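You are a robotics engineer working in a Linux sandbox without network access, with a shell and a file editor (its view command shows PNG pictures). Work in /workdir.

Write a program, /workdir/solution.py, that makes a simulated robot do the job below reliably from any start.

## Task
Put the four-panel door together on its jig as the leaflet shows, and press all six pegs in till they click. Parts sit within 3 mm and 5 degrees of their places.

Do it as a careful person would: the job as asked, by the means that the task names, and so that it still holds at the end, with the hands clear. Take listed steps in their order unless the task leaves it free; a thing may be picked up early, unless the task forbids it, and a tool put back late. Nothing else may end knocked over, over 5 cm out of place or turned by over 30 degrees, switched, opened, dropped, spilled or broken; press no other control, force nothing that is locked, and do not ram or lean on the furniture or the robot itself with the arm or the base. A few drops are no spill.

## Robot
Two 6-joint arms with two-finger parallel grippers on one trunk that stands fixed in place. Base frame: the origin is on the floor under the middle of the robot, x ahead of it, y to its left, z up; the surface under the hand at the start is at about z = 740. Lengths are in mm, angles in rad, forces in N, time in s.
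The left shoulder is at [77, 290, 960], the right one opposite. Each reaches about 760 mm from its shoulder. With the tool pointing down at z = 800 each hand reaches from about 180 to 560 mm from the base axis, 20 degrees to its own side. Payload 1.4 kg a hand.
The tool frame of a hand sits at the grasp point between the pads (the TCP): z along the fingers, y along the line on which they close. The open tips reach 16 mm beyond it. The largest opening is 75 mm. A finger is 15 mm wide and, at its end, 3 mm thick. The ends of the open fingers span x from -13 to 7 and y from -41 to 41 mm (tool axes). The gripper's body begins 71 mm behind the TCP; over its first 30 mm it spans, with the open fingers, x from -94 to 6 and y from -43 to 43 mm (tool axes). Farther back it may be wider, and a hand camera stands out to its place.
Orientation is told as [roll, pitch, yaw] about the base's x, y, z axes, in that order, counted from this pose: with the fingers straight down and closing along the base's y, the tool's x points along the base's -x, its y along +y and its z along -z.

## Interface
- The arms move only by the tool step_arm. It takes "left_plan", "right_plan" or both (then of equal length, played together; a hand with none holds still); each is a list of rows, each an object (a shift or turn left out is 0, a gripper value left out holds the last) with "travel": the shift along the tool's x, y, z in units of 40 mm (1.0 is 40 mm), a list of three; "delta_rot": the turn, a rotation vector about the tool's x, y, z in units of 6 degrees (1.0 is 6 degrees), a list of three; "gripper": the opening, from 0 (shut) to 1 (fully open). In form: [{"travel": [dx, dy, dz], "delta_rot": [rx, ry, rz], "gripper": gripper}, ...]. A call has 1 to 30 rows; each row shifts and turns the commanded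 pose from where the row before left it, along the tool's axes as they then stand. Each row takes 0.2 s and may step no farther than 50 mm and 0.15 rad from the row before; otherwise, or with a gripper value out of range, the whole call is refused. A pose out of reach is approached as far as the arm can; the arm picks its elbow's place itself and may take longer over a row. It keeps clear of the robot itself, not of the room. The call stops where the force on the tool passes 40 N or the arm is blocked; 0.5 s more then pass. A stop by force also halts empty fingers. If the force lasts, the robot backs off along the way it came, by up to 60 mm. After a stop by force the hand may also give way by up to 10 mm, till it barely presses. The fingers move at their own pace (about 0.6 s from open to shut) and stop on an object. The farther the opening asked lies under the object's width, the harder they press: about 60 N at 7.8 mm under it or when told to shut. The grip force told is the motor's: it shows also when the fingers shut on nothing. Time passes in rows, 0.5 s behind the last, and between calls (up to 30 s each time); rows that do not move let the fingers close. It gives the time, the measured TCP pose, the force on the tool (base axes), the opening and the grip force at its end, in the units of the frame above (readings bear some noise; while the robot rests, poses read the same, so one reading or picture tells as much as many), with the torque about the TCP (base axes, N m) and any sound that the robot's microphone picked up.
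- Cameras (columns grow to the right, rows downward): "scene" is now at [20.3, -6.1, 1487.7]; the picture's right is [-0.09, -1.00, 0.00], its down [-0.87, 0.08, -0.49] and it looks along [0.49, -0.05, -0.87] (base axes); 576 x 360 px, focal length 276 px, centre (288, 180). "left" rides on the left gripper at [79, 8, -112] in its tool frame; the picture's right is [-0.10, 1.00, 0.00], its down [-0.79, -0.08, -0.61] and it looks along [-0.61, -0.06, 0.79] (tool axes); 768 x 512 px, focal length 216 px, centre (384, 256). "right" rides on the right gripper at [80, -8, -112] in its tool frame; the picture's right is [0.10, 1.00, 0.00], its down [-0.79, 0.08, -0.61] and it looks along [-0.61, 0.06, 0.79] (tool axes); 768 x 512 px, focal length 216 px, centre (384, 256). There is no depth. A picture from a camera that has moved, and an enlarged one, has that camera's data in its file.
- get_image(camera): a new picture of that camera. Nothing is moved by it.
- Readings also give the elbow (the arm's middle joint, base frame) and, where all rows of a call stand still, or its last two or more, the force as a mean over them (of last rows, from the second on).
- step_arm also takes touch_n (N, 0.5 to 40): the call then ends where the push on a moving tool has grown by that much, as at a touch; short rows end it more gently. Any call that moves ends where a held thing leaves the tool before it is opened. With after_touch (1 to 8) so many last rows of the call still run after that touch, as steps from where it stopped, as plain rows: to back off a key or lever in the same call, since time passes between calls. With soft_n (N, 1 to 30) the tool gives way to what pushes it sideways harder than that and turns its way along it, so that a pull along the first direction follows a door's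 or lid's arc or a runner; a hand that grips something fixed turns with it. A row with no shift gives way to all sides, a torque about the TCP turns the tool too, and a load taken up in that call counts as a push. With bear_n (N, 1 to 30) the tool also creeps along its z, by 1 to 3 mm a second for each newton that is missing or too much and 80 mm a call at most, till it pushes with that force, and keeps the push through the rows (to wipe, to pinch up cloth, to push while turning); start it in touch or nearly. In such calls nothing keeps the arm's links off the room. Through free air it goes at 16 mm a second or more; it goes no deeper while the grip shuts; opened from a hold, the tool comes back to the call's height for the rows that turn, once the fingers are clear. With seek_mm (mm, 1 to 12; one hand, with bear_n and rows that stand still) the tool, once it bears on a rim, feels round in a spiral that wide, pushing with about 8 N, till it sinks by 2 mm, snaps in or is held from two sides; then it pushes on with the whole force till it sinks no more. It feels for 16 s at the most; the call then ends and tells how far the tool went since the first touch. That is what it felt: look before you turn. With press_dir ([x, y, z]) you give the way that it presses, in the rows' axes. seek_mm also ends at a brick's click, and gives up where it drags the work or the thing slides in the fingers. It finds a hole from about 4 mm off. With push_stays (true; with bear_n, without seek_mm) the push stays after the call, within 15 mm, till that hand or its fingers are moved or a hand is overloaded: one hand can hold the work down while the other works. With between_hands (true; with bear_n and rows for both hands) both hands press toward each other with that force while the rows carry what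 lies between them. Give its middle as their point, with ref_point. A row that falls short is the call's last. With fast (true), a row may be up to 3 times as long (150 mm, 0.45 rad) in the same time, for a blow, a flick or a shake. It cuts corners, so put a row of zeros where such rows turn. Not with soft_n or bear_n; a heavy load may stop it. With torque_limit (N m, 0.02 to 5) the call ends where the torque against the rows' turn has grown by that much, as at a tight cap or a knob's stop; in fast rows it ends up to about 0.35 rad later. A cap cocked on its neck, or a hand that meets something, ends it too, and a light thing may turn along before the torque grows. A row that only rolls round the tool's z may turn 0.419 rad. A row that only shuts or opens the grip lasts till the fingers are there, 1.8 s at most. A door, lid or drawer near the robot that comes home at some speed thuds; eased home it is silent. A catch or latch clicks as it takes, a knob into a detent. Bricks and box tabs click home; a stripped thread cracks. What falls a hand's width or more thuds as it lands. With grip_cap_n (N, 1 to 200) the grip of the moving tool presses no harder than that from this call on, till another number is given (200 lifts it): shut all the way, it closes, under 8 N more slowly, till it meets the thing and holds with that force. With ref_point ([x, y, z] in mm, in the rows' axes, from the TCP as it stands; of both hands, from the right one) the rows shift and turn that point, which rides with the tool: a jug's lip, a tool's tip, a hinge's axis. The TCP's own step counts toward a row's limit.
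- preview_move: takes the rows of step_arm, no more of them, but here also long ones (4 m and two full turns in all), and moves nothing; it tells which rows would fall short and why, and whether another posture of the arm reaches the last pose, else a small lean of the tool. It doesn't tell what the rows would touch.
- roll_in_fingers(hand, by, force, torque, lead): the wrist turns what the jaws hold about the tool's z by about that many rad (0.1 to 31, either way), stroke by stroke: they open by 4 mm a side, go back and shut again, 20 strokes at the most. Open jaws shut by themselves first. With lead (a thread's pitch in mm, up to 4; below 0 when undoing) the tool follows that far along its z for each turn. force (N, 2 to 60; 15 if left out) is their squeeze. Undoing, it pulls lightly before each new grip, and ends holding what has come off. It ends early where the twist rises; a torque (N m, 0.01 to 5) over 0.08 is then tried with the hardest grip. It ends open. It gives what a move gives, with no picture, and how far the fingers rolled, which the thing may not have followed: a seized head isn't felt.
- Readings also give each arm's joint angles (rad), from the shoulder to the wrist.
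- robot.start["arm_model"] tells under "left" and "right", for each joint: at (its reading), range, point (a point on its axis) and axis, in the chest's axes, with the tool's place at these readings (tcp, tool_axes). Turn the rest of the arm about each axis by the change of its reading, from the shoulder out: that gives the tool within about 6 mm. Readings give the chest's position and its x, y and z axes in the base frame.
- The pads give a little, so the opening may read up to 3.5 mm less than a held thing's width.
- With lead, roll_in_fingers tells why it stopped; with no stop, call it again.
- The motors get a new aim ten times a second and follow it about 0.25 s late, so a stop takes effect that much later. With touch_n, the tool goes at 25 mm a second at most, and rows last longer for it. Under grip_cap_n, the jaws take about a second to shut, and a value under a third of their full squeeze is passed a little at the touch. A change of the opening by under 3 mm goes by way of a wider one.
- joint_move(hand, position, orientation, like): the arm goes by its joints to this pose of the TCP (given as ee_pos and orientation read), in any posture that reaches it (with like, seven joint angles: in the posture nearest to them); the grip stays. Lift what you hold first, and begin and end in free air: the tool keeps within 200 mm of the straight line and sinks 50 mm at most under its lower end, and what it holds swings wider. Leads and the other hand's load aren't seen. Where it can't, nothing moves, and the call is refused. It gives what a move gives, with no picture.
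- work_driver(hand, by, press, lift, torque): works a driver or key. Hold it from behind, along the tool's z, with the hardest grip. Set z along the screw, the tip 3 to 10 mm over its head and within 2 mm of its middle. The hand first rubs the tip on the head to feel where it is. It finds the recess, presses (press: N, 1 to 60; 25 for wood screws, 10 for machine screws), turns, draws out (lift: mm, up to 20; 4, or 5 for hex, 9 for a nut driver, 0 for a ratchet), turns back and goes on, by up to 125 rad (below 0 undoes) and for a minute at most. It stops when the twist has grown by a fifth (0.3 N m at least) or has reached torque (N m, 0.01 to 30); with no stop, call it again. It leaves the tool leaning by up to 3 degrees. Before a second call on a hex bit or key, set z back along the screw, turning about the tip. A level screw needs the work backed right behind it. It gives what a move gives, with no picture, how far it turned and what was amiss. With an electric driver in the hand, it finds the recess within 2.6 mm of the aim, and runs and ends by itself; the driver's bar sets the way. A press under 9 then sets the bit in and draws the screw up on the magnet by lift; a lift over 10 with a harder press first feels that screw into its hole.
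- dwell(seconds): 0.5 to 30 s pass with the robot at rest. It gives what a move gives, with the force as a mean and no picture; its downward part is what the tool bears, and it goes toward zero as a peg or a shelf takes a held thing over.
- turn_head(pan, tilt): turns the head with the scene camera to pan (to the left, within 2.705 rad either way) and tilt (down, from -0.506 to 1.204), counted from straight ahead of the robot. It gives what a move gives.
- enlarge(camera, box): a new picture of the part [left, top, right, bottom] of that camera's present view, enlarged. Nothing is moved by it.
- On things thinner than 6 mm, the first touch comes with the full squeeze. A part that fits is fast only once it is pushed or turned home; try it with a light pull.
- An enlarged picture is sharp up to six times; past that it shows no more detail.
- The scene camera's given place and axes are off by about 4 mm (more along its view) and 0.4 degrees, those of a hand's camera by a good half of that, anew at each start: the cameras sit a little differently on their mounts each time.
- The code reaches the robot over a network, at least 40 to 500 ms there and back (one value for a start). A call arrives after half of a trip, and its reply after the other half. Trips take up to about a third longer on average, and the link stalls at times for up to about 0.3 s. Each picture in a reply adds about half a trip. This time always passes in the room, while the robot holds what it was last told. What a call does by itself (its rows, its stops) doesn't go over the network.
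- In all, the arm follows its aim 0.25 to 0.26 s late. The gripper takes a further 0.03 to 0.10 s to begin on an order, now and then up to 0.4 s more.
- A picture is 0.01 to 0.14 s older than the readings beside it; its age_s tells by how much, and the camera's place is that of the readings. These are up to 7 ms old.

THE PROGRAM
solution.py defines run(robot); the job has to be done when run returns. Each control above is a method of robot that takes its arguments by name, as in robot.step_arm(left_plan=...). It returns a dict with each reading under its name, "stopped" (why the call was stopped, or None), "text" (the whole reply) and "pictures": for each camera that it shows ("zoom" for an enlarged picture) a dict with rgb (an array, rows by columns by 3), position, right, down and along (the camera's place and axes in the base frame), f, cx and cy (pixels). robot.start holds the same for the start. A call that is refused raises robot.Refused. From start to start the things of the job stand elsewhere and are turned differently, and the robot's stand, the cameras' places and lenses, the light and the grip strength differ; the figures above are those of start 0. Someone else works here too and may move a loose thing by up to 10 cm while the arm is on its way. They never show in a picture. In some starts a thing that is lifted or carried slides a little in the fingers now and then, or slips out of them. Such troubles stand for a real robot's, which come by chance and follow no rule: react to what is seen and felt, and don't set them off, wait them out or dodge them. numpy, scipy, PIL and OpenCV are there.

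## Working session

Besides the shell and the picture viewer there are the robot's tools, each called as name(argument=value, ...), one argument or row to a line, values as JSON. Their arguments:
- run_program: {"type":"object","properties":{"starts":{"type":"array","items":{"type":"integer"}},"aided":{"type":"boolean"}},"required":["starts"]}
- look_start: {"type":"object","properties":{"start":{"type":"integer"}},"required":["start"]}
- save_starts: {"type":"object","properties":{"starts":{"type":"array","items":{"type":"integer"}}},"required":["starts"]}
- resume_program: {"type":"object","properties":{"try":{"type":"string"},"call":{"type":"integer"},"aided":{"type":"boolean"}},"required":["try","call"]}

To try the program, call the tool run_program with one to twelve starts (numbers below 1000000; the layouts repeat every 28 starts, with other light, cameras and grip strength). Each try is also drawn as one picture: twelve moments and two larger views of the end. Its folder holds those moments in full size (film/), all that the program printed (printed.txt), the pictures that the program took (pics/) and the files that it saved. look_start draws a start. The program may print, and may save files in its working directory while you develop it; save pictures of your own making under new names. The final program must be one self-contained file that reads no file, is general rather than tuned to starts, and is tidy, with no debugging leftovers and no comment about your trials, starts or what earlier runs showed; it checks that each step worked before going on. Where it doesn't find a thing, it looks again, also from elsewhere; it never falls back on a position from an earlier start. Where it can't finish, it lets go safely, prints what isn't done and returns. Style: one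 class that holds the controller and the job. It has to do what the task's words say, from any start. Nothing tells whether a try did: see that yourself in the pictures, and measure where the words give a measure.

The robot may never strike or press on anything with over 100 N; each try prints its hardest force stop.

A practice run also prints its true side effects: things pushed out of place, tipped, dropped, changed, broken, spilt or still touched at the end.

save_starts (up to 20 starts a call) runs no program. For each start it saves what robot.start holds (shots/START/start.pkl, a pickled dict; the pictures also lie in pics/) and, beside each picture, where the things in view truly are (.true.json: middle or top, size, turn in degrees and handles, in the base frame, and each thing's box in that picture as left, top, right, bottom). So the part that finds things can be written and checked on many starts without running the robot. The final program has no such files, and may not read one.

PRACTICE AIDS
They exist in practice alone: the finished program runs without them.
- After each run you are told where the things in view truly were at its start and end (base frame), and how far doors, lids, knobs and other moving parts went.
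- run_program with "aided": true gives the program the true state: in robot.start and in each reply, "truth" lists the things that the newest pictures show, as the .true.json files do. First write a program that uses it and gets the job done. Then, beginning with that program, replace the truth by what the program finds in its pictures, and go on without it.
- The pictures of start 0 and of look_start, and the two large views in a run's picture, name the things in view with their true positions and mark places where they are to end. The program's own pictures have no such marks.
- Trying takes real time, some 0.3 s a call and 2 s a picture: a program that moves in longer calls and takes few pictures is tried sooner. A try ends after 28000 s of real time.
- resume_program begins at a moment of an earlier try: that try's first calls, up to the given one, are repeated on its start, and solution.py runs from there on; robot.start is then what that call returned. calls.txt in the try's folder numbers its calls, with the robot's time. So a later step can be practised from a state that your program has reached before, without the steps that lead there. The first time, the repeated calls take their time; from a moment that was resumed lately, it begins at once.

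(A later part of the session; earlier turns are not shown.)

```bash
cd /workdir && cat src/00_head.py src/10_init.py src/30_kin.py src/40_motion.py
```

```text
"""Assemble the four-panel door on its jig and peg it.

Every part is found by fitting its edges to the pictures. The hand cameras are
located against the jig and the parts in the same way, so all moves are made in
one frame that does not depend on the arms' own readings.
"""
import itertools
import re
from types import SimpleNamespace

import cv2
import numpy as np
from scipy.linalg import block_diag
from scipy.ndimage import gaussian_filter, map_coordinates
from scipy.optimize import linprog
from scipy.spatial.transform import Rotation

HANDS = ("left", "right")
TABLE_Z = 740.0
BOARD, THICK = 8.0, 17.8
DOOR_TOP = BOARD + THICK
PEG_LENGTH, PEG_RADIUS, PEG_ROUND = 34.0, 4.0, 2.6
RAIL_PITCH = 112.0
HOLE_INSET, HOLE_DEPTH = 9.3, 14.0
RACK_PITCH = 36.0
RAIL_END, TENON_SIDE, TONGUE_SIDE = 76.7, 10.9, 44.2
# The parts in the leaflet's order, with the places of their middles on the jig.
STAGES = [[(kind, x, y) for y in ys] for kind, x, ys in (
    ("rail", -55.7, (0, RAIL_PITCH, -RAIL_PITCH)), ("panel", -22.7, (56, -56)), ("muntin", -55.7, (56, -56)),
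    ("panel", -88.7, (56, -56)), ("stile", -127.7, (0,)))]
SLOTS = sum(STAGES, [])
# From where to where along the jig each kind of part is slid while it is held.
SLIDES = {"rail": (-100, -56), "stile": (-160, -147), "panel": (-171, -112), "muntin": (-150, -92)}
# From where on it is caught in the door, so that it can be let go and pushed home.
CAUGHT = {"rail": -67.2, "stile": -141.5, "panel": -125.3, "muntin": -102.6}
HOLES = [("peg", x, y) for x in (HOLE_INSET, -111.4 - HOLE_INSET) for y in (RAIL_PITCH, 0, -RAIL_PITCH)]

# The arms: shoulder offset, upper arm, forearm and its kink, wrist link, TCP from the wrist centre.
SHOULDER, UPPER_ARM, FOREARM, KINK, WRIST_LINK = 20.0, 264.0, 252.2, 0.2402, 74.0
TOOL = np.array([44.0, 0, 166.4])
# The robot's stand (front, side, top), and balls round the hand (middle and radius) that keep clear of it.
STAND = np.array([135, 417, 893])
BALLS = np.array([(-43, 26, -123, 78), (-43, -26, -123, 78), (66, 0, -165, 42), (-35, 0, -43, 80)])
DOWN = np.diag([-1.0, 1, -1, 1])
# The joints: how far they trail a command backward and forward, their least step, their play.
LAG = np.array([[-4, -18, -6, -8, -8, -7], [4, 10, 6, 8, 8, 7]]) * 1e-3
LEAST_TURN = np.array([1.5, 3, 4, 3.5, 2.5, 2.5]) * 1e-3
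BACKLASH = .002
STIFFNESS = np.array([80, 80, 80, 10, 10, 10]) * 1e3
JOINT_OFFSET = np.array([.012, .02, .02, .05, .04, .04])
BASE_OFFSET = np.array([8, 8, 1.5, .003, .006, .006])
CRUISE_Z = 840.0
SPARE_OPENING = 15
LEVER = np.array([1, 1, 1, 150, 150, 150])

# The cells in which the table is mapped, at half the height of the parts.
CELL = 2.5
TABLE_MAP = np.stack(np.broadcast_arrays(np.arange(100, 900, CELL)[:, None], np.arange(-820, 820, CELL), TABLE_Z + 9), -1)

# How far a thing's pose is doubted, in its own axes. A rail on the jig swings about its tenon.
RESTING = np.diag([2, 2, 0, 0, 0, .02])
TOUCHED = np.diag([4, 4, 0, 0, 0, .08])
LEANS = np.diag([4, 4, 3, .15, .1, .1])
SWINGS = np.diag([1.5, .5, 0, 0, 0, .025])
SWINGS[1, 5] = -62 * SWINGS[5, 5]
STANDS = np.diag([1.5, 1.5, 0, 0, 0, 0])
ASKEW = np.diag([2, 2, 2, .15, .15, 0])
PINCHED = np.diag([.4, .6, 1.5, .01, .02, 0])
HELD = np.diag([2, 1.5, 1, .01, .02, .02])

# Materials: log(R/G), log(B/G) and log(G), in light that shows the gripper neutral.
TABLE, MAT, WOOD, ORANGE, FENCE, RACK, PEG, METAL, HOLE, GRIPPER = range(10)
COLOUR = np.array([[-.09, -.15, 0], [.18, -.19, -.75], [.18, -.30, 0], [.33, -.78, -.15],
                   [.19, -.36, -.25], [.17, -.33, -.65], [.40, -.28, -.95], [.08, -.04, -1.0],
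                   [.20, -.35, -.8], [0, 0, -1.05]])
SPREAD = np.array([[.05, .06], [.05, .06], [.06, .10], [.08, .18], [.06, .10], [.08, .13],
                   [.13, .13], [.10, .10], [.20, .25], [.05, .06]])


class Setback(Exception):
    """A step didn't work out and has to be planned anew."""


def pose(xyz=(0, 0, 0), turn=(0, 0, 0)):
    """A 4x4 pose from a position and a rotation vector."""
    T = np.eye(4)
    T[:3, :3] = Rotation.from_rotvec(np.array(turn, float)).as_matrix()
    T[:3, 3] = xyz
    return T


def flat(x, y, z=0.0, yaw=0.0):
    return pose((x, y, z), (0, 0, yaw))


def flats(x, y, z, yaw):
    """Many level poses at once."""
    x, y, z, yaw = np.broadcast_arrays(x, y, z, yaw)
    c, s, o = np.cos(yaw), np.sin(yaw), np.zeros(x.shape)
    return np.stack([c, -s, o, x, s, c, o, y, o, o, o + 1, z, o, o, o, o + 1], -1).reshape(*x.shape, 4, 4)


def inv(T):
    return np.linalg.inv(T)


def apply(T, points):
    return np.asarray(points, float) @ T[:3, :3].T + T[:3, 3]


def yaw_of(T):
    return np.arctan2(T[1, 0] - T[0, 1], T[0, 0] + T[1, 1])


def wrap(angle):
    return (angle + np.pi) % (2 * np.pi) - np.pi


def unit(v):
    return v / (np.linalg.norm(v, axis=-1, keepdims=True) + 1e-12)


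def twist(A, B):
    """Shift and rotation vector that lead from pose A to pose B, in base axes."""
    return np.r_[B[:3, 3] - A[:3, 3], Rotation.from_matrix(B[:3, :3] @ A[:3, :3].T).as_rotvec()]


def moved(T, change):
    """Pose T shifted and turned about its own origin, in base axes."""
    out = pose(T[:3, 3] + change[:3], change[3:] if len(change) > 3 else (0, 0, 0))
    out[:3, :3] = out[:3, :3] @ T[:3, :3]
    return out


def thing(kind, T, doubt=None, rides=False):
    return SimpleNamespace(kind=kind, pose=T, doubt=doubt, rides=rides, found=0, shown=0,
                           surveyed=T, groove=None, placed=None, seated=False, fallen=False, searches=0)


def grasp_pose(x, y, yaw, tilt, clear=3.5):
    """The TCP over (x, y), the fingers leaning by tilt toward yaw, their tips clear of z = 0."""
    z = clear + 16 * np.cos(tilt) + max(6.5 * np.sin(tilt), -5 * np.sin(tilt))
    return flat(x, y, z, yaw) @ pose(turn=(0, -tilt, 0)) @ DOWN


def peg_grasp(tilt):
    """The TCP that holds an upright peg near its top, the fingers leaning toward its x."""
    T = pose(turn=(0, -tilt, 0)) @ DOWN
    return moved(T, (0, 0, PEG_LENGTH - 4) - apply(T, (.5, 0, 8)))


def grasps(width, force, heading, offsets, ends=()):
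    """The ways to grip a part across its width, and what each costs. Held by one of its ends, it serves as a rake."""
    table = [(d, heading + turn, tilt) for d in offsets for turn in (0, np.pi) for tilt in np.arange(-.4, .85, .1)]
    table += [(d, heading + turn, .8) for d in ends for turn in (0, np.pi)]
    return SimpleNamespace(
        width=width, force=force, cost=np.array([abs(d - offsets[0]) / 30 + (tilt - .3) ** 2 * 4 for d, _, tilt in table]),
        handy=[k for k, (d, _, tilt) in enumerate(table) if d in (offsets[0], offsets[-1]) and round(tilt * 10) % 2],
        rakes=np.array([d < -100 for d, _, _ in table]),
        poses=np.array([grasp_pose(d * np.cos(yaw), d * np.sin(yaw), yaw, tilt) for d, yaw, tilt in table]))


def block(material, lower, z0, z1, upper=None):
    """A solid between two rectangles (x0, x1, y0, y1) at heights z0 and z1."""
    corners = [(r[i], r[j], z) for r, z in ((lower, z0), (upper or lower, z1))
               for i, j in ((0, 2), (1, 2), (1, 3), (0, 3))]
    return material, np.array(corners, float)


def centred(a, b):
    return -a / 2, a / 2, -b / 2, b / 2


def shape(blocks, holes=()):
    """Face planes and edge samples of a thing made of blocks, with round holes on top."""
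    faces = ((0, 3, 2, 1), (4, 5, 6, 7), (0, 1, 5, 4), (1, 2, 6, 5), (2, 3, 7, 6), (3, 0, 4, 7))
    planes, edges = [], []
    for _, c in blocks:
        normals = [unit(np.cross(c[f[2]] - c[f[0]], c[f[3]] - c[f[1]])) for f in faces]
        planes.append([np.r_[n, -n @ c[list(f)].mean(0)] for n, f in zip(normals, faces)])
        for (f, n), (g, m) in itertools.combinations(zip(faces, normals), 2):
            ends = sorted(set(f) & set(g))
            if len(ends) == 2:
                a, b = c[ends]
                length = np.linalg.norm(b - a)
                count = int(length / min(1.5 + length / 60, 5))
                edges += [np.r_[a + (b - a) * (k + .5) / count, unit(b - a), n, m] for k in range(count)]
    ring = np.linspace(0, 2 * np.pi, 14, endpoint=False)
    rims = [(x + r * np.cos(a), y + r * np.sin(a), z, -np.sin(a), np.cos(a), 0)
            for x, y, z, r in holes for a in ring]
    corners = np.vstack([c for _, c in blocks])
    return SimpleNamespace(planes=np.array(planes), materials=np.array([m for m, _ in blocks]),
                           edges=np.array(edges), rims=np.array(rims).reshape(-1, 6),
                           corners=corners, radius=np.linalg.norm(corners, axis=1).max())


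def stile_holes(x, z):
    return [(x, k * RAIL_PITCH, z, 4.05) for k in (-1, 0, 1)]


# Parts lie with x pointing the way they are slid in; a one-sided rail has its groove at +y.
# The jig's origin is on the table, under the middle of the fixed stile's grooved face.
SHAPES = {
    "jig": shape([block(MAT, (-174, 54.5, -150, 150), 0, BOARD),
                  block(WOOD, (0, 34.1, -129, 129), BOARD, DOOR_TOP),
                  block(FENCE, (34.1, 52.5, -134.7, 134.7), BOARD, DOOR_TOP + .3),
                  block(METAL, (23.8, 51, 48.5, 63.5), DOOR_TOP + .3, 31.8),
                  block(METAL, (23.8, 51, -63.5, -48.5), DOOR_TOP + .3, 31.8)],
                 stile_holes(HOLE_INSET, DOOR_TOP)),
    "rack": shape([block(RACK, centred(227.6, 27.7), 0, 15.2)]),
    "stile": shape([block(WOOD, centred(34.1, 258), 0, THICK)], stile_holes(17 - HOLE_INSET, THICK)),
    "rail": shape([block(WOOD, centred(109.2, 33.7), 0, THICK), block(WOOD, centred(153.4, 21.8), 6.6, 11.3)],
                  [(x, 0, 11.3, 4.4) for x in (-65, 65)]),
    "muntin": shape([block(WOOD, centred(21.7, 77), 0, THICK), block(WOOD, centred(9.3, 88.2), 6.6, 11.3)]),
    "panel": shape([block(ORANGE, centred(54.7, 88.5), 6.8, 11.2),
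                    block(ORANGE, centred(41, 75), 11.2, THICK, centred(27, 60)),
                    block(ORANGE, centred(27, 60), 0, 6.8, centred(41, 75))]),
    "peg": shape([block(PEG, centred(4.4, 4.4), 1, PEG_LENGTH - 1)]),
    "room for a peg": shape([block(PEG, centred(24, 24), 0, PEG_LENGTH)]),
    "room to work": shape([block(MAT, (-206, 54.5, -150, 150), 0, 60)]),
    "finger": shape([block(GRIPPER, (-32, 8, -1, 9), -10, 18, (-6, 8, -1, 4)),
                     block(GRIPPER, (-70, 13, 2, 27), -62, -10, (-32, 8, -1, 9)),
                     block(GRIPPER, (-70, 13, 2, 27), -100, -62)]),
    "palm": shape([block(GRIPPER, (-94, 8, -48, 48), -220, -60)]),
}

GRASPS = {"rail": grasps(33.7, 35, 0, (-8, 10, -25, 28, -45)),
          "stile": grasps(34.1, 60, np.pi / 2, (0, -30, -56, 30, 56), (-110,)),
          "panel": grasps(54.7, 20, np.pi / 2, (0, -12, 12, -24, -34)),
          "muntin": grasps(21.7, 20, np.pi / 2, (0, -14, 14, -30))}

# The tries to put a mortise onto a tenon: how far beside it to aim, and how far to feel across it.
TAPS = ((0, 0), (0, 0), (0, 4), (0, 0), (.9, 0), (-.9, 0), (0, 6), (0, 0), (1.7, 0), (-1.7, 0), (0, 8), (0, 0))

SOCKETS = flats((np.arange(6) - 2.5) * RACK_PITCH, 0, 4, 0)
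PEG_TILTS = np.arange(.1, .9, .05)

# Points of a finger (y from its pad) and of the hand's body, in tool axes.
FINGER = np.array([(6.5, 3.5, 13), (-5, 3.5, 13), (6.5, 0, 13), (-5, 0, 13), (6.5, 5, 0), (-18, 5, 0), (-18, 0, 0),
                   (-11.5, 2, 6.5), (-26, 3, -10), (6.5, 10, -20), (-35, 10, -20)])
BODY = np.array([(x, side * y, z) for side in (-1, 0, 1)
                 for x, y, z in ((98, 28, -97), (113, 28, -117), (60, 28, -85), (-94, 43, -71), (6, 43, -71))])
class DoorAssembly:
    """Controller and job."""

    def __init__(self, robot):
        self.robot = robot
        # A fit or a plan that has nothing to go by ends in a ValueError.
        self.troubles = Setback, ValueError, robot.Refused
        self.things, self.lost, self.futile, self.botched = [], [], [], []
        self.surveys, self.clicked, self.random = 0, False, np.random.default_rng(0)
        self.arms = {}
        for name in HANDS:
            model = robot.start["arm_model"][name]
            self.arms[name] = SimpleNamespace(
                name=name, side=1 if name == "right" else -1, limits=np.delete(model["range"], 2, 0),
                base=np.r_[model["point"][0][:2], 0] + robot.start["chest position"], read=None,
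                lag=LAG.copy(), way=np.zeros(6, int), slack=np.zeros(6),
                looks=[], shift=np.zeros(3), travelled=0.0, held=None, grasp=None, origin=None, heading=0.0,
                parked=False, oriented=False)
        self.note(robot.start)
        self.gains = {name: self.colour_cast(p["rgb"]) for name, p in robot.start["pictures"].items()}
        for arm in self.arms.values():
            arm.command = arm.read.copy()
            arm.mount = inv(arm.read) @ self.camera_pose(robot.start["pictures"][arm.name])

    def note(self, reply):
        """Take over the readings of a reply. A peg snaps as it goes home and pops as it comes loose."""
        for name, arm in self.arms.items():
            read = pose(reply[name + "_ee_pos"])
            read[:3, :3] = Rotation.from_euler("xyz", reply[name + "_orientation"]).as_matrix() @ DOWN[:3, :3]
            q = self.joints(arm, read)[0]
            if arm.read is not None:
                arm.travelled += np.linalg.norm(twist(arm.read, read) * LEVER)
                arm.slack = np.clip(arm.slack + (q - arm.q) / BACKLASH, -1, 1)
            arm.read, arm.q = read, q
            arm.width = reply[name + "_gripper_width"]
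            arm.force = np.array(reply[name + "_wrist_force"])
        for sound in re.findall("snap|click|pop", reply["text"].partition("heard:")[2]):
            self.clicked = sound != "pop"
        return reply

    # ---------------------------------------------------------------- arm geometry

    @staticmethod
    def forward(arm, q):
        """TCP pose at joint angles q."""
        s = arm.side
        steps = (pose(arm.base, (0, 0, s * q[0])), pose((SHOULDER, 0, 0), (0, q[1], 0)),
                 pose((0, 0, UPPER_ARM), (0, q[2] - KINK, 0)), pose((0, 0, FOREARM), (0, q[3] + KINK, 0)),
                 pose((0, 0, WRIST_LINK), (s * (q[4] - np.pi / 2), 0, 0)), pose(turn=(0, 0, s * q[5])), pose(TOOL))
        return np.linalg.multi_dot(steps)

    def jacobian(self, arm, q):
        here = self.forward(arm, q)
        return np.array([twist(here, self.forward(arm, q + d)) for d in np.eye(6) * 1e-4]).T * 1e4

    @staticmethod
    def joints(arm, T, offset=0):
        """Joint angles for TCP poses, and how far (rad) they stay from the arm's limits."""
        s = arm.side
        wrist = T[..., :3, 3] - T[..., :3, :3] @ TOOL - arm.base
        azimuth = np.arctan2(wrist[..., 1], wrist[..., 0])
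        c, n = np.cos(azimuth)[..., None], np.sin(azimuth)[..., None]
        ahead, aside, above = c * T[..., 0, :3] + n * T[..., 1, :3], c * T[..., 1, :3] - n * T[..., 0, :3], T[..., 2, :3]
        lean = np.arctan2(ahead[..., 2], above[..., 2]) % (2 * np.pi)
        across = np.cos(lean)[..., None] * ahead - np.sin(lean)[..., None] * above
        out = np.hypot(wrist[..., 0], wrist[..., 1]) - SHOULDER - WRIST_LINK * np.sin(lean)
        up = wrist[..., 2] - WRIST_LINK * np.cos(lean)
        span = np.hypot(out, up)
        bend = np.arccos(np.clip((span ** 2 - UPPER_ARM ** 2 - FOREARM ** 2) / (2 * UPPER_ARM * FOREARM), -1, 1))
        lift = np.arctan2(out, up) - np.arctan2(FOREARM * np.sin(bend), UPPER_ARM + FOREARM * np.cos(bend))
        q = np.stack([s * azimuth, lift, bend + KINK, lean - lift - bend - KINK,
                      np.arccos(np.clip(s * aside[..., 2], -1, 1)), s * np.arctan2(-across[..., 1], across[..., 0])], -1)
        room = np.minimum(q - offset - arm.limits[:, 0], arm.limits[:, 1] - q + offset).min(-1)
        balls = np.einsum("...ij,mj->...mi", T[..., :3, :3], BALLS[:, :3]) + T[..., None, :3, 3]
        balls[..., 1] = abs(balls[..., 1])
        stand = (np.linalg.norm(np.maximum(balls - STAND, 0), axis=-1) - BALLS[:, 3]).min(-1) - 6
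        return q, np.minimum(room, np.minimum(UPPER_ARM + FOREARM - span, stand) / 150)

    def error_basis(self, arm, read, travelled):
        """How the offsets of the tool, the joints and the base show at the TCP."""
        q = self.joints(arm, read)[0]
        J, R = self.jacobian(arm, q), read[:3, :3]
        basis = np.c_[block_diag(1.5 * R, .01 * R), JOINT_OFFSET * J, .015 * J[:, 1:4] * np.sin(np.cumsum(q[1:4])),
                      .002 * J * np.clip(arm.slack + (q - arm.q) / BACKLASH, -1, 1), np.diag(BASE_OFFSET)]
        return SimpleNamespace(q=q, basis=basis, local=.003 * J, travelled=travelled)

    @staticmethod
    def error_covariance(points):
        """How the hand's errors at these points of its way go together."""
        basis, local = np.vstack([p.basis for p in points]), np.vstack([p.local for p in points])
        q, way = np.array([p.q for p in points]), np.array([p.travelled for p in points])
        alike = np.exp(-((q[:, None] - q) ** 2).sum(-1) / (2 * .5 ** 2))
        recent = np.exp(-abs(way[:, None] - way) / 200)
        K = basis @ basis.T + local @ local.T * np.kron(alike, np.ones((6, 6)))
        return K + np.kron(recent + .003 * np.eye(len(points)), np.diag([1, 1, .7, .004, .004, .004]) ** 2)

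    def learn(self, arm, tool):
        """Take note of where a look found the TCP, and of the share of its error that is a shift of the whole arm."""
        arm.looks = arm.looks[-29:] + [self.error_basis(arm, arm.read, arm.travelled)]
        arm.looks[-1].error = twist(arm.read, tool)
        weights = np.linalg.solve(self.error_covariance(arm.looks), np.concatenate([p.error for p in arm.looks]))
        arm.shift = (BASE_OFFSET ** 2 * weights.reshape(-1, 6).sum(0))[:3]

    def hand_error(self, arm, read):
        """Mean and covariance of the twist from a read pose to the true one, learnt from the looks."""
        ahead = np.linalg.norm(twist(arm.read, read) * LEVER)
        K = self.error_covariance(arm.looks + [self.error_basis(arm, read, arm.travelled + ahead)])
        if not arm.looks:
            return np.zeros(6), K
        gain = np.linalg.solve(K[:-6, :-6], K[:-6, -6:]).T
        return gain @ np.concatenate([p.error for p in arm.looks]), K[-6:, -6:] - gain @ K[:-6, -6:]

    def tool(self, arm):
        """Where the TCP truly is."""
        return moved(arm.read, self.hand_error(arm, arm.read)[0])

    def aim(self, arm, goal):
        """The pose to be read when the TCP is truly at the goal."""
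        read = goal
        for _ in range(3):
            read = moved(goal, -self.hand_error(arm, read)[0])
        return read

    # ---------------------------------------------------------------- moving

    def play(self, arm, poses, grip=None, **options):
        """Send commanded poses, a row each, rounded as the robot rounds them. Returns the reply of the last call."""
        rows, last = [], arm.command
        for T in poses:
            start, change = last, twist(last, T)
            count = int(max(np.linalg.norm(change[:3]) / 48, np.linalg.norm(change[3:]) / .145)) + 1
            for k in range(1, count + 1):
                step = twist(np.eye(4), inv(last) @ moved(start, change * k / count))
                shift, degrees = np.round(step[:3], 1), np.round(np.degrees(step[3:]), 2)
                rows.append({"travel": (shift / 40).tolist(), "delta_rot": (degrees / 6).tolist()})
                last = last @ pose(shift, np.radians(degrees))
        if grip is not None:
            rows[0]["gripper"] = float(np.clip(grip / 75, 0, 1))
        for k in range(0, len(rows), 30):
            reply = self.note(self.robot.step_arm(**{arm.name + "_plan": rows[k:k + 30]}, **options))
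            if reply["stopped"]:
                arm.command = arm.read.copy()
                if arm.held and "left the tool" in reply["stopped"]:
                    self.lose(arm)
                return reply
        arm.command = last
        return reply

    def forget(self, part):
        """Give up what is known of a thing, so that the next survey searches for it."""
        self.things = self.without(part)
        if part.kind in GRASPS:
            self.lost.append(part)

    def lose(self, arm):
        """Take note that a thing is no longer between the fingers."""
        part, arm.held = arm.held, None
        part.pose = self.tool(arm) @ arm.grasp
        self.trace("lost", part)
        self.forget(part)
        raise Setback("the %s slipped out of the %s hand" % (part.kind, arm.name))

    @staticmethod
    def burden(q):
        """How much the joints' lag is scaled in a posture: the shoulder's grows as the arm reaches out."""
        return np.array([1, max(np.sin(np.cumsum(q[1:4]) - (0, KINK, 0)) @ (.88, .5, .13), .5), 1, 1, 1, 1])

    def follow(self, arm, path, free=True, **options):
        """Lead the joints along a path, ahead of their friction. In free air their lag is learnt."""
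        rest, poses, joint = arm.q, [], np.arange(6)
        for q in path:
            turns = abs(q - rest) > LEAST_TURN
            arm.way, rest = np.where(turns, q > rest, arm.way), np.where(turns, q, rest)
            poses.append(self.forward(arm, q + arm.lag[arm.way, joint] * self.burden(q)))
        far, arm.parked = abs(rest - arm.q) > .01, False
        reply = self.play(arm, poses, **options)
        miss = np.linalg.norm(twist(arm.read, self.forward(arm, path[-1])) * LEVER)
        if reply["stopped"] or miss > (45 if free else 75):
            raise Setback("the %s arm was held up" % arm.name)
        self.trace("follow", arm, path, free, far)
        if free and miss < 20:
            arm.lag[arm.way, joint] += .4 * far * (path[-1] - arm.q) / self.burden(arm.q)
            arm.lag = np.clip(arm.lag, LAG - .018, LAG + .018)
        return reply

    def line(self, arm, start, end, stride):
        """Joint angles along the straight line between two read poses, easing in at the end."""
        change = twist(start, end)
        length = np.linalg.norm(change * LEVER * (1, 1, 1, 2, 2, 2))
        shares = np.linspace(0, 1, int(length / stride) + 2)[1:]
        if length * shares[0] > 8:
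            shares = np.insert(shares, -1, 1 - 3 / length)
        return [self.joints(arm, moved(start, change * share))[0] for share in shares]

    def glide(self, arm, *goals, stride=20, **options):
        """Move in straight lines through true poses."""
        stops = [arm.read] + [self.aim(arm, goal) for goal in goals]
        return self.follow(arm, [q for a, b in zip(stops, stops[1:]) for q in self.line(arm, a, b, stride)], **options)

    def settle(self, arm, goal, within=1.0, tries=4):
        """Nudge the TCP till it rests at a true pose, unless something seems to hold it back."""
        target = self.aim(arm, goal)
        for _ in range(tries):
            miss = twist(arm.read, target)
            if not within < np.linalg.norm(miss * LEVER) < (10 if np.linalg.norm(arm.force) > 5 else 20):
                break
            self.play(arm, [moved(arm.command, miss)])

    def bearing(self, arm, goal, force, point):
        """The pose to aim for so that the springy joints, held back at the goal, bear on a point with this force."""
        J = self.jacobian(arm, arm.q)
        return moved(goal, J @ (J.T @ np.r_[force, np.cross(point - goal[:3, 3], force)] / STIFFNESS))

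    def press(self, arm, force):
        """Bear straight down with this force, by the joints' own springiness."""
        q = arm.q - force * self.jacobian(arm, arm.q)[2] / STIFFNESS
        return self.play(arm, [self.forward(arm, q + .7 * arm.lag[(q > arm.q).astype(int), np.arange(6)])] * 2)

    def cruising(self, arm, T):
        """The pose lifted till the hand and what it holds pass over everything on the table."""
        load = np.zeros((1, 3))
        if arm.held:
            load = apply(T @ inv(arm.read) @ self.tool(arm) @ arm.grasp, SHAPES[arm.held.kind].corners) - T[:3, 3]
        hangs = (np.maximum(np.hypot(load[:, 0], load[:, 1]) - 100, 0) / 10 - load[:, 2]).max()
        return self.raised(arm, T, CRUISE_Z + max(hangs - 25, 0))

    def raised(self, arm, T, z):
        """The pose lifted to a height, drawn toward the arm's base where it would be out of reach."""
        T = moved(T, [0, 0, max(z - T[2, 3], 0)])
        inward = unit((arm.base - T[:3, 3]) * (1, 1, 0))
        options = [moved(T, inward * d) for d in range(0, 90, 6)]
        return max(options, key=lambda option: min(self.joints(arm, option)[1], .06))

    def above(self, arm, goal, height):
        """A true pose within reach, so much higher than the goal."""
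        read = self.aim(arm, goal)
        return moved(goal, self.raised(arm, read, read[2, 3] + height)[:3, 3] - read[:3, 3])

    def travel(self, arm, goal, grip=None):
        """Go to a true pose over everything that lies on the table."""
        target = self.aim(arm, goal)
        up, over = self.cruising(arm, arm.read), self.cruising(arm, target)
        a, b = self.joints(arm, up)[0], self.joints(arm, over)[0]
        count = int(max(abs(b - a) / (.07, .08, .1, .1, .1, .13))) + 1
        swing = [self.forward(arm, a + (b - a) * k / count) for k in range(1, count + 1)]
        path = (self.line(arm, arm.read, up, 25) + [self.joints(arm, self.cruising(arm, T))[0] for T in swing]
                + self.line(arm, over, target, 20))
        return self.follow(arm, path, grip=grip)

    def set_grip(self, arm, width, **options):
        return self.play(arm, [arm.command], grip=width, **options)

    def park(self, arm):
        """Move a hand out of the head's view. What it holds stays low over the table."""
        if arm.held:
            aside = min(500, 530 - arm.side * self.jig.pose[1, 3])
            self.travel(arm, moved(grasp_pose(300, -arm.side * aside, arm.side * .1, .8), (0, 0, CRUISE_Z - 20)))
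        else:
            self.travel(arm, pose((190, -arm.side * 520, 1000)) @ DOWN)
        arm.parked = True
```

```bash
cd /workdir && cat src/75_fetch.py src/85_job.py; grep -n "park" src/*.py
```

```text
    # ---------------------------------------------------------------- pushing far parts within reach

    @staticmethod
    def pusher(kind, rake=None):
        """The shut fingertips as a means to push, or the far end of the stile, held at the TCP pose rake.

        Its axes lie on the table, x pointing outward. It has stances for pushes to the right and to the left,
        and three outlines, as complex numbers: the least and the most that meets a part, and what must clear it.
        """
        if rake is None:
            leans = np.arange(-.3, .8, .15)
            stances = np.array([[pose(turn=(0, -lean, 0)) @ DOWN @ flat(0, 0, 0, turn) for lean in leans]
                                for turn in (-np.pi / 2, np.pi / 2)])
            stances[..., :3, 3] = (0, 0, 5) - stances[..., :3, :3] @ (.75, 0, 16)
            return SimpleNamespace(rake=False, stances=stances, awkward=.2 * abs(leans - .2), slants=(.45, 1.57, 2.7),
                                   outlines=[-np.linspace(0, length, 3) + 0j for length in (0, 8, 16)], radius=5,
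                                   friction=.65, opening=0, edges=np.zeros((0, 3)))
        side = -np.sign(rake[1, 3])
        hold = inv(flat(0, side * 129, 0, side * np.pi / 2)) @ rake
        pitches = np.arange(.22, .72, .06)
        stances = np.array([[pose((0, 0, -1), (0, pitch, 0)) @ hold for pitch in pitches]] * 2)
        lengths = (16, 34, 75) if kind == "panel" else (26, 52, 75)
        return SimpleNamespace(
            rake=True, stances=stances, awkward=pitches - .22, slants=(.95, 1.57, 2.2), radius=3, friction=.18, opening=34,
            outlines=[(np.linspace(0, -length, 7)[:, None] + (14j, -14j)).ravel() for length in lengths],
            edges=apply(inv(hold), [(x, y, 0) for x in range(5, -240, -14) for y in (-17, 17)]))

    def stance_costs(self, arm, pusher, places, heading, left, part):
        """The TCP poses with the pusher at places in each stance, and what a push costs there."""
        poses = flats(places.real, places.imag, TABLE_Z, heading)[..., None, :, :] @ pusher.stances[left]
        room = np.minimum(self.room(arm, poses) / .2, 1)
        gap, near = np.zeros(room.shape), room > (.15 if pusher.rake else .4)
        gap[near] = self.clearance(poses[near], pusher.opening, part, False, pusher.edges) / 10
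        cost = 2 - np.minimum(room, gap) + 5 * np.maximum(.45 - room, 0) + pusher.awkward
        return poses, np.where(gap > .45, cost, 100)

    def strokes(self, kind, pusher, headings, yaws):
        """Straight pushes of a part that lies at the origin at these yaws, each with two ways it may turn out."""
        heading, left, slant, share = (a.ravel() for a in np.meshgrid(
            range(len(headings)), (0, 1), pusher.slants, np.linspace(-.8, .8, 5), indexing="ij"))
        facing = np.exp(1j * headings[heading])
        way, axes = facing * np.exp(1j * slant * (2 * left - 1)), np.exp(1j * yaws)[:, None]
        corners = SHAPES[kind].corners
        half, spread = corners[:, :2].max(0), np.linalg.norm(corners[corners[:, 2] == 0][0, :2])

        def gap(z):
            return self.distance(kind, np.stack([z.real, z.imag, np.full(z.shape, 9)], -1)) - pusher.radius

        breadth = abs((way / axes).imag) * half[0] + abs((way / axes).real) * half[1]
        start = way * (1j * share * breadth - 180) - facing * pusher.outlines[0].mean()
        for _ in range(20):
            start += way * np.maximum(gap((start[..., None] + facing[:, None] * pusher.outlines[2]) / axes[..., None]).min(-1) - 8, 0)
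        points = np.array([(start + aside * way)[..., None] + facing[:, None] * outline
                           for aside, outline in zip((-3j, 3j), pusher.outlines)])
        shift, yaw, ends = np.zeros(points.shape[:-1], complex), np.zeros(points.shape[:-1]) + yaws[:, None], []
        for length in range(1, 121):
            axes = np.exp(1j * yaw)
            at = (points + (way * length - shift)[..., None]) / axes[..., None]
            at = np.take_along_axis(at, gap(at).argmin(-1)[..., None], -1)[..., 0]
            normal = np.exp(1j * np.angle(gap(at - .5) - gap(at + .5) + 1j * (gap(at - .5j) - gap(at + .5j))))
            lever = 1j * (at + pusher.radius * normal) / spread
            sticking = way / axes - lever * (way / axes * lever.conj()).real / (1 + abs(lever) ** 2)
            force = normal * np.exp(1j * np.clip(np.angle(sticking / normal), -pusher.friction, pusher.friction))
            spin = (force * lever.conj()).real
            size = np.maximum(-gap(at), 0) / np.maximum(((force + lever * spin) / normal).real, .3)
            shift, yaw = shift + size * force * axes, yaw + size * spin / spread
            if length in (25, 45, 75, 120):
                ends.append((heading, left, start, start + way * length, shift, yaw))
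        return SimpleNamespace(**{name: np.concatenate(column, -1) for name, column in zip(
            ("heading", "left", "start", "end", "shift", "yaw"), zip(*ends))})

    @staticmethod
    def cells(chart, x, y, shift=0j, yaw=0):
        """Where in a chart's flattened tables the poses lie that are so far from x and y."""
        (nx, ny, turns), corner = chart.blocked.shape, chart.places[0, 0]
        i, j = (np.clip(np.rint(d / 10), 0, n - 1).astype(np.int32)
                for d, n in ((x + shift.real - corner.real, nx), (y + shift.imag - corner.imag, ny)))
        return i * ny * turns + np.rint(np.multiply(yaw, turns / np.pi)).astype(np.int32) % turns + j * turns

    def stroke_costs(self, chart, strokes, x, y, yaws):
        """The cost of every push of the part at these poses."""
        table = (2 * strokes.heading + strokes.left).astype(np.int32) * chart.places.size
        cost = np.maximum(*[chart.costs.take(self.cells(chart, x, y, at) // chart.blocked.shape[2] + table)
                            for at in (strokes.start, strokes.end)])
        halfway = self.cells(chart, x, y, strokes.shift.mean(0) / 2, (yaws[:, None] + strokes.yaw.mean(0)) / 2)
        return cost + abs(strokes.end - strokes.start).astype(np.float32) / 200 + chart.blocked.take(halfway)

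    def push_chart(self, arm, pusher, part, relief):
        """For the poses round a part: how many pushes it takes till it can be gripped. relief is what other means take."""
        x, y = part.pose[0, 3] + np.arange(-140, 101, 10)[:, None], part.pose[1, 3] + np.arange(-380, 381, 10)
        yaws = np.arange(18) * np.pi / 18
        poses = flats(x[..., None], y[:, None], TABLE_Z, yaws)
        half = SHAPES[part.kind].corners[:, :2].max(0)
        rim = np.array([(a * half[0], b * half[1], 6, 1) for a in (-1, -.5, 0, .5, 1) for b in (-1, -.5, 0, .5, 1)
                        if max(abs(a), abs(b)) == 1])
        gap = self.gaps((poses @ rim.T).swapaxes(-1, -2)[..., :3], part).min(-1)
        chart = SimpleNamespace(
            arm=arm, rake=pusher.rake, places=x + 1j * y, blocked=np.clip(6 - gap, 0, 12).astype(np.float32) / 2,
            headings=np.arctan2(*(part.pose[:3, 3] - arm.base)[1::-1]) + np.arange(-2, 3) * .33 - .2 * arm.side * pusher.rake)
        chart.blocked[[0, -1]] = chart.blocked[:, [0, -1]] = 30
        chart.costs = np.array([self.stance_costs(arm, pusher, chart.places, heading, left, part)[1].min(-1)
                                for heading in chart.headings for left in (0, 1)], np.float32)
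        ready, ways = np.zeros(gap.shape, bool), GRASPS[part.kind]
        for taker, grasp in itertools.product(self.arms.values(), ways.poses[ways.handy]):
            tried = ~ready & (gap > 0) & (abs(chart.places - complex(*taker.base[:2])) < 720)[..., None]
            tried[tried] = self.room(taker, poses[tried] @ grasp) > .15
            ready[tried] = self.clearance(poses[tried] @ grasp, ways.width + SPARE_OPENING, part) > 4
        strokes, x, y = self.strokes(part.kind, pusher, chart.headings, yaws), x[..., None, None], y[:, None, None]
        cost = self.stroke_costs(chart, strokes, x, y, yaws)
        first, second = (self.cells(chart, x, y, *outcome) for outcome in zip(strokes.shift, strokes.yaw))
        steps = np.where(ready, 0, relief)
        for _ in range(20):
            chart.steps = gaussian_filter(steps + chart.blocked, .6, mode=("nearest", "nearest", "wrap")).astype(np.float32)
            steps = np.array([(c + (chart.steps.take(a) + chart.steps.take(b)) / 2).min(-1) for c, a, b in zip(cost, first, second)])
            steps = np.where(ready, 0, np.minimum(steps, relief))
        chart.relieved = (steps == relief) & (steps < 30)
        chart.cost = self.best_stroke(chart, pusher, part).cost
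        chart.rank = chart.cost + .5 * pusher.rake + 2 * self.futile.count((part.kind, arm.name, pusher.rake))
        return chart

    def best_chart(self, part):
        """The chart of the arm and the means by which a part is soonest fetched, if need be in a relay with others."""
        charts, means, ways, relief = [], [], GRASPS["stile"], 30.0
        for rake, arm in itertools.product((None, ways.poses[ways.rakes][0]), self.arms.values()):
            distance = np.linalg.norm(part.pose[:2, 3] - arm.base[:2])
            if distance < 700 if rake is None else (500 < distance < 820 and part.kind != "stile" and self.loose("stile")):
                means.append((arm, self.pusher(part.kind, rake)))
        for enough in (4.5, 10):
            for arm, pusher in means:
                if all(chart.rank > enough for chart in charts):
                    charts.append(self.push_chart(arm, pusher, part, relief))
                    self.trace("chart", arm.name, charts[-1].rake, round(float(charts[-1].rank), 1))
            relief = np.min([chart.steps + 2 for chart in charts], 0, initial=30)
        if not any(np.isfinite(chart.cost) for chart in charts):
            raise Setback("the %s lies beyond reach" % part.kind)
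        return min(charts, key=lambda chart: chart.rank)

    def best_stroke(self, chart, pusher, part):
        """The most useful push: its cost, the TCP poses along it, its heading, and where it should leave the part."""
        (x, y), yaws = part.pose[:2, 3], np.array([yaw_of(part.pose)])
        strokes = self.strokes(part.kind, pusher, chart.headings, yaws)
        goals, yaw = complex(x, y) + strokes.shift[:, 0], strokes.yaw[:, 0]
        at = (goals - chart.places[0, 0]) / 10
        cost = self.stroke_costs(chart, strokes, x, y, yaws)[0] + np.mean(map_coordinates(
            chart.steps, [at.real, at.imag, yaw * 18 / np.pi], order=1, mode="grid-wrap"), 0)
        cost[(abs(strokes.shift[:, 0]) + 30 * abs(yaw - yaws)).mean(0) < 10] = np.inf
        for k in np.argsort(cost)[:60]:
            line, heading = complex(x, y) + np.linspace(strokes.start[0, k], strokes.end[0, k], 7), chart.headings[strokes.heading[k]]
            poses, costs = self.stance_costs(chart.arm, pusher, line, heading, strokes.left[k], part)
            poses = poses[:, costs.max(0).argmin()]
            if max(cost[k], costs.max(0).min()) < 30 and self.clearance(poses[:1], pusher.opening, None, False, pusher.edges)[0] > 2:
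                self.trace("stroke", round(float(cost[k]), 1), line[[0, -1]].view(float), round(np.degrees(heading)), costs.max(0).argmin(), round(costs.max(0).min(), 2))
                goal = flat(goals[:, k].mean().real, goals[:, k].mean().imag, TABLE_Z, yaw[:, k].mean())
                return SimpleNamespace(cost=cost[k], poses=poses, heading=heading, goal=goal)
        return SimpleNamespace(cost=np.inf)

    def stroke(self, arm, part, poses, heading):
        """Come in from the robot's side, lower the pusher beside a part, push, and leave. Returns whether it got through."""
        inward = np.array([-140 * np.cos(heading), -140 * np.sin(heading), 35]) * bool(arm.held)
        ahead = unit(poses[-1, :3, 3] - poses[0, :3, 3])
        self.use(arm)
        self.travel(arm, self.above(arm, moved(poses[0], inward), 65), grip=0)
        self.look(arm)
        self.glide(arm, self.above(arm, poses[0], 60), self.above(arm, poses[0], 26))
        planned = part.pose
        self.look(arm, [part])
        poses = flat(*part.pose[:2, 3] - planned[:2, 3]) @ poses
        self.glide(arm, poses[0], stride=8, free=False)
        self.trace("lowered", twist(poses[0], self.tool(arm)) * (1, 1, 1, 57, 57, 57))
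        self.glide(arm, *poses[1:], stride=8, free=False)
        short = (poses[-1, :3, 3] - self.tool(arm)[:3, 3]) @ ahead
        self.trace("pushed", twist(poses[-1], self.tool(arm)) * (1, 1, 1, 57, 57, 57))
        through = bool(short < 16)
        back = moved(poses[-1], -ahead * (10 if through else 10 + short))
        clear = self.above(arm, back, 60)
        self.glide(arm, *[moved(poses[-1], ahead * max(short, 0))] * through, back, clear, moved(clear, inward),
                   stride=12, free=False)
        return through

    def fetch(self, part):
        """Push a part that can't be gripped where it lies, stroke by stroke, till it can or other means are due."""
        self.botched.clear()
        chart, expected = self.best_chart(part), part.pose
        arm, lain, through = chart.arm, [], True
        if chart.rake:
            costs = np.where(GRASPS["stile"].rakes & np.array([[other is arm] for other in self.arms.values()]), 0, np.inf)
            self.bring("stile", lambda stile: {(None, 0): costs})
        for count in range(16):
            if count or chart.rake:
                self.survey()
                part = min(self.loose(part.kind), key=lambda t: np.linalg.norm(t.pose[:3, 3] - expected[:3, 3]), default=None)
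                if part is None:
                    raise Setback("a part is lost from sight")
                self.trace("stroked", part.pose[:2, 3], round(np.degrees(yaw_of(part.pose))), twist(expected, part.pose)[:2],
                           round(np.degrees(wrap(2 * (yaw_of(part.pose) - yaw_of(expected))) / 2)))
            if self.grasp_costs(part, [part.pose]).min() < 4 + count / 2:
                break
            lain.append(np.r_[part.pose[:2, 3], 20 * np.cos(2 * yaw_of(part.pose)), 20 * np.sin(2 * yaw_of(part.pose))])
            if count > through and np.ptp(lain[-2 - through:], axis=0).max() < 8:
                self.futile.append((part.kind, arm.name, chart.rake))
                break
            stroke = self.best_stroke(chart, self.pusher(part.kind, inv(arm.grasp) if arm.held else None), part)
            relieved = count and chart.relieved.take(self.cells(chart, *part.pose[:2, 3], 0j, yaw_of(part.pose)))
            if relieved or stroke.cost > chart.cost + (4 if count else 20):
                break
            through, expected = self.stroke(arm, part, stroke.poses, stroke.heading), stroke.goal
        if arm.held:
            self.release(arm)

    # ---------------------------------------------------------------- the job

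    def withdraw(self, arm):
        """Slide a held part back out of the door. One that is caught in its place, or sticks, is let go there."""
        part = arm.held
        self.look(arm, learn=False)
        slot = next((slot for slot in self.empty(SLOTS) if slot[0] == part.kind and self.caught(part, slot)), None)
        out = SLIDES[part.kind][0]
        if slot is None and self.on_jig(part)[0] > out:
            self.glide(arm, moved(self.tool(arm), self.jig.pose[:3, 0] * (out - self.on_jig(part)[0])), stride=5, free=False)
            self.look(arm, learn=False)
        self.trace("withdrawn", part, slot)
        if self.on_jig(part)[0] > out + 12:
            arm.grasp = arm.grasp @ flat(0, 0, 0, np.pi * (part.pose[:3, 0] @ self.jig.pose[:3, 0] < 0))
            part.placed, part.fallen = slot, slot is None
            self.let_go(arm, TABLE_Z + BOARD, 8)

    def release(self, arm):
        """Put down what a hand still holds, or open it where it is, and lift it clear."""
        part = arm.held
        if part and arm.width < 2.5:
            self.lose(arm)
        if part is None:
            self.set_grip(arm, min(arm.width + 10, 75))
            return self.glide(arm, self.above(arm, self.tool(arm), 30), stride=10, free=False)
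        part.pose = self.tool(arm) @ arm.grasp
        T = inv(self.jig.pose) @ part.pose
        if part.kind != "peg" and T[2, 3] < BOARD + 12 and -175 < T[0, 3] < 0 and abs(T[1, 3]) < 135 and abs(T[1, 0]) < .2:
            self.withdraw(arm)
        if arm.held:
            spots = self.free_spots(part)
            poses = spots @ inv(arm.grasp)
            cost = .15 / np.clip(self.room(arm, poses), 1e-3, .3) + np.hypot(spots[:, 0, 3] - 350, spots[:, 1, 3]) / 200
            cost += 20 * (self.clearance(poses, arm.width + SPARE_OPENING, part, False) < 3)
            self.put_down(arm, spots[cost.argmin()] if cost.min() < 20 else arm.origin)

    def take_stock(self):
        """Free the hands, look over the table, and find out how the hands stand if that isn't known."""
        for arm in self.arms.values():
            keeps_peg = arm.held and arm.held.kind == "peg" and arm.width > 2.5
            if (arm.held or not arm.parked) and not keeps_peg:
                self.release(arm)
        for _ in range(3):
            self.survey()
            if not any(self.missing(kind) for kind in GRASPS):
                break
        for arm in self.arms.values():
            if not arm.oriented:
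                self.find_bearings(arm)

    def persist(self, step, *arguments):
        """Do a step. After each setback, take stock and try again."""
        for attempt in range(16):
            try:
                if attempt:
                    self.take_stock()
                return step(*arguments)
            except self.troubles as setback:
                self.trace("SETBACK", setback)
                reason = str(setback)
                print("Setback:", reason)
        raise Setback(reason)

    def find_bearings(self, arm):
        """Find out how a hand truly stands, by looks at the jig."""
        self.use(arm)
        found, arm.looks = 0, []
        for x, y, height in ((-110, 90, 100), (-150, 150, 70), (-160, 60, 130), (-120, 130, 150), (-140, 100, 60)):
            self.travel(arm, self.jig.pose @ grasp_pose(x, -y * arm.side, 0, .4, height))
            found += self.look(arm) is not None
            arm.oriented = found == 2
            if arm.oriented:
                return
        raise Setback("the %s hand's camera doesn't find the jig" % arm.name)

    def clear_work(self):
        """Take away the loose parts that lie on the jig, just before it, or on other things."""
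        work = thing("room to work", self.jig.pose)
        for _ in range(6):
            parts = [t for kind in GRASPS for t in self.loose(kind) if t.fallen or self.apart(t, work) < 0]
            if not parts:
                return
            self.trace("clearing", *parts)
            self.lay_open(max(parts, key=lambda t: t.pose[2, 3]))
        raise Setback("the jig can't be cleared")

    def add_part(self, stage):
        """Bring a part to one of the empty places of a stage and lead it in."""
        kind, slots = stage[0][0], self.empty(stage)
        self.clear_work()
        if not all(t.seated for t in self.things if t.placed) or not slots:
            return
        if kind == "stile":
            self.close_rails()
        arm, slot = self.bring(kind, lambda part: self.slot_costs(part, slots))
        part = arm.held
        {"rail": self.enter_rail, "stile": self.enter_stile}.get(kind, self.enter_between_rails)(arm, slot)
        part.placed = slot
        if kind == "rail":
            self.look(arm, [part])

    def empty(self, places):
        return [place for place in places if not any(t.placed == place for t in self.things)]

    def assemble(self):
        for arm in self.arms.values():
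            self.persist(self.calibrate, arm)
        self.persist(self.take_stock)
        for stage in STAGES:
            while self.empty(stage):
                self.trace("=====", stage[0][0])
                self.persist(self.add_part, stage)
                for part in [t for t in self.things if t.placed and not t.seated]:
                    self.persist(self.seat, part)
        self.persist(self.square, 1.5)
        for _ in range(3):
            for hole in HOLES:
                self.trace("=====", hole)
                self.persist(self.set_peg, hole)
            self.persist(self.square, 1.2)
            if self.clicked:
                return
            for t in self.things:
                t.placed = None if t.kind == "peg" else t.placed
        raise Setback("a peg keeps coming loose")

    def run(self):
        try:
            self.assemble()
            print("The door is together and pegged.")
        except self.troubles as reason:
            print("Stopped: %s. Not in place: %s." % (reason, ", ".join(place[0] for place in self.empty(SLOTS + HOLES)) or "none"))
        for arm in self.arms.values():
            for step in [self.release] * bool(arm.held) + [self.park] * (not arm.parked):
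                try:
                    step(arm)
                except self.troubles as reason:
                    print("The %s hand isn't clear: %s." % (arm.name, reason))
src/10_init.py:18:                parked=False, oriented=False)
src/40_motion.py:98:        far, arm.parked = abs(rest - arm.q) > .01, False
src/40_motion.py:176:    def park(self, arm):
src/40_motion.py:183:        arm.parked = True
src/50_look.py:55:        self.park(arm)
src/55_survey.py:214:            if not arm.parked:
src/55_survey.py:215:                self.park(arm)
src/70_handle.py:7:            if other is not arm and not other.parked:
src/70_handle.py:8:                self.park(other)
src/70_handle.py:243:        ways = [(arm, self.jig.pose @ grasp_pose(x, y, yaw, tilt, 70), abs(yaw) + 2 * abs(tilt - .2) + 3 * arm.parked)
src/70_handle.py:275:        cost = np.array([awkward + .15 / np.clip(self.room(arm, np.array([poses, ends])).min(0), 1e-3, .3) + 2 * arm.parked
src/80_pegs.py:22:                cost = here + there + 4 * (PEG_TILTS - .25) ** 2 + .2 * arm.parked - arm.side * peg.pose[0, 3] / 1000
src/85_job.py:42:            if (arm.held or not arm.parked) and not keeps_peg:
src/85_job.py:135:            for step in [self.release] * bool(arm.held) + [self.park] * (not arm.parked):
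```

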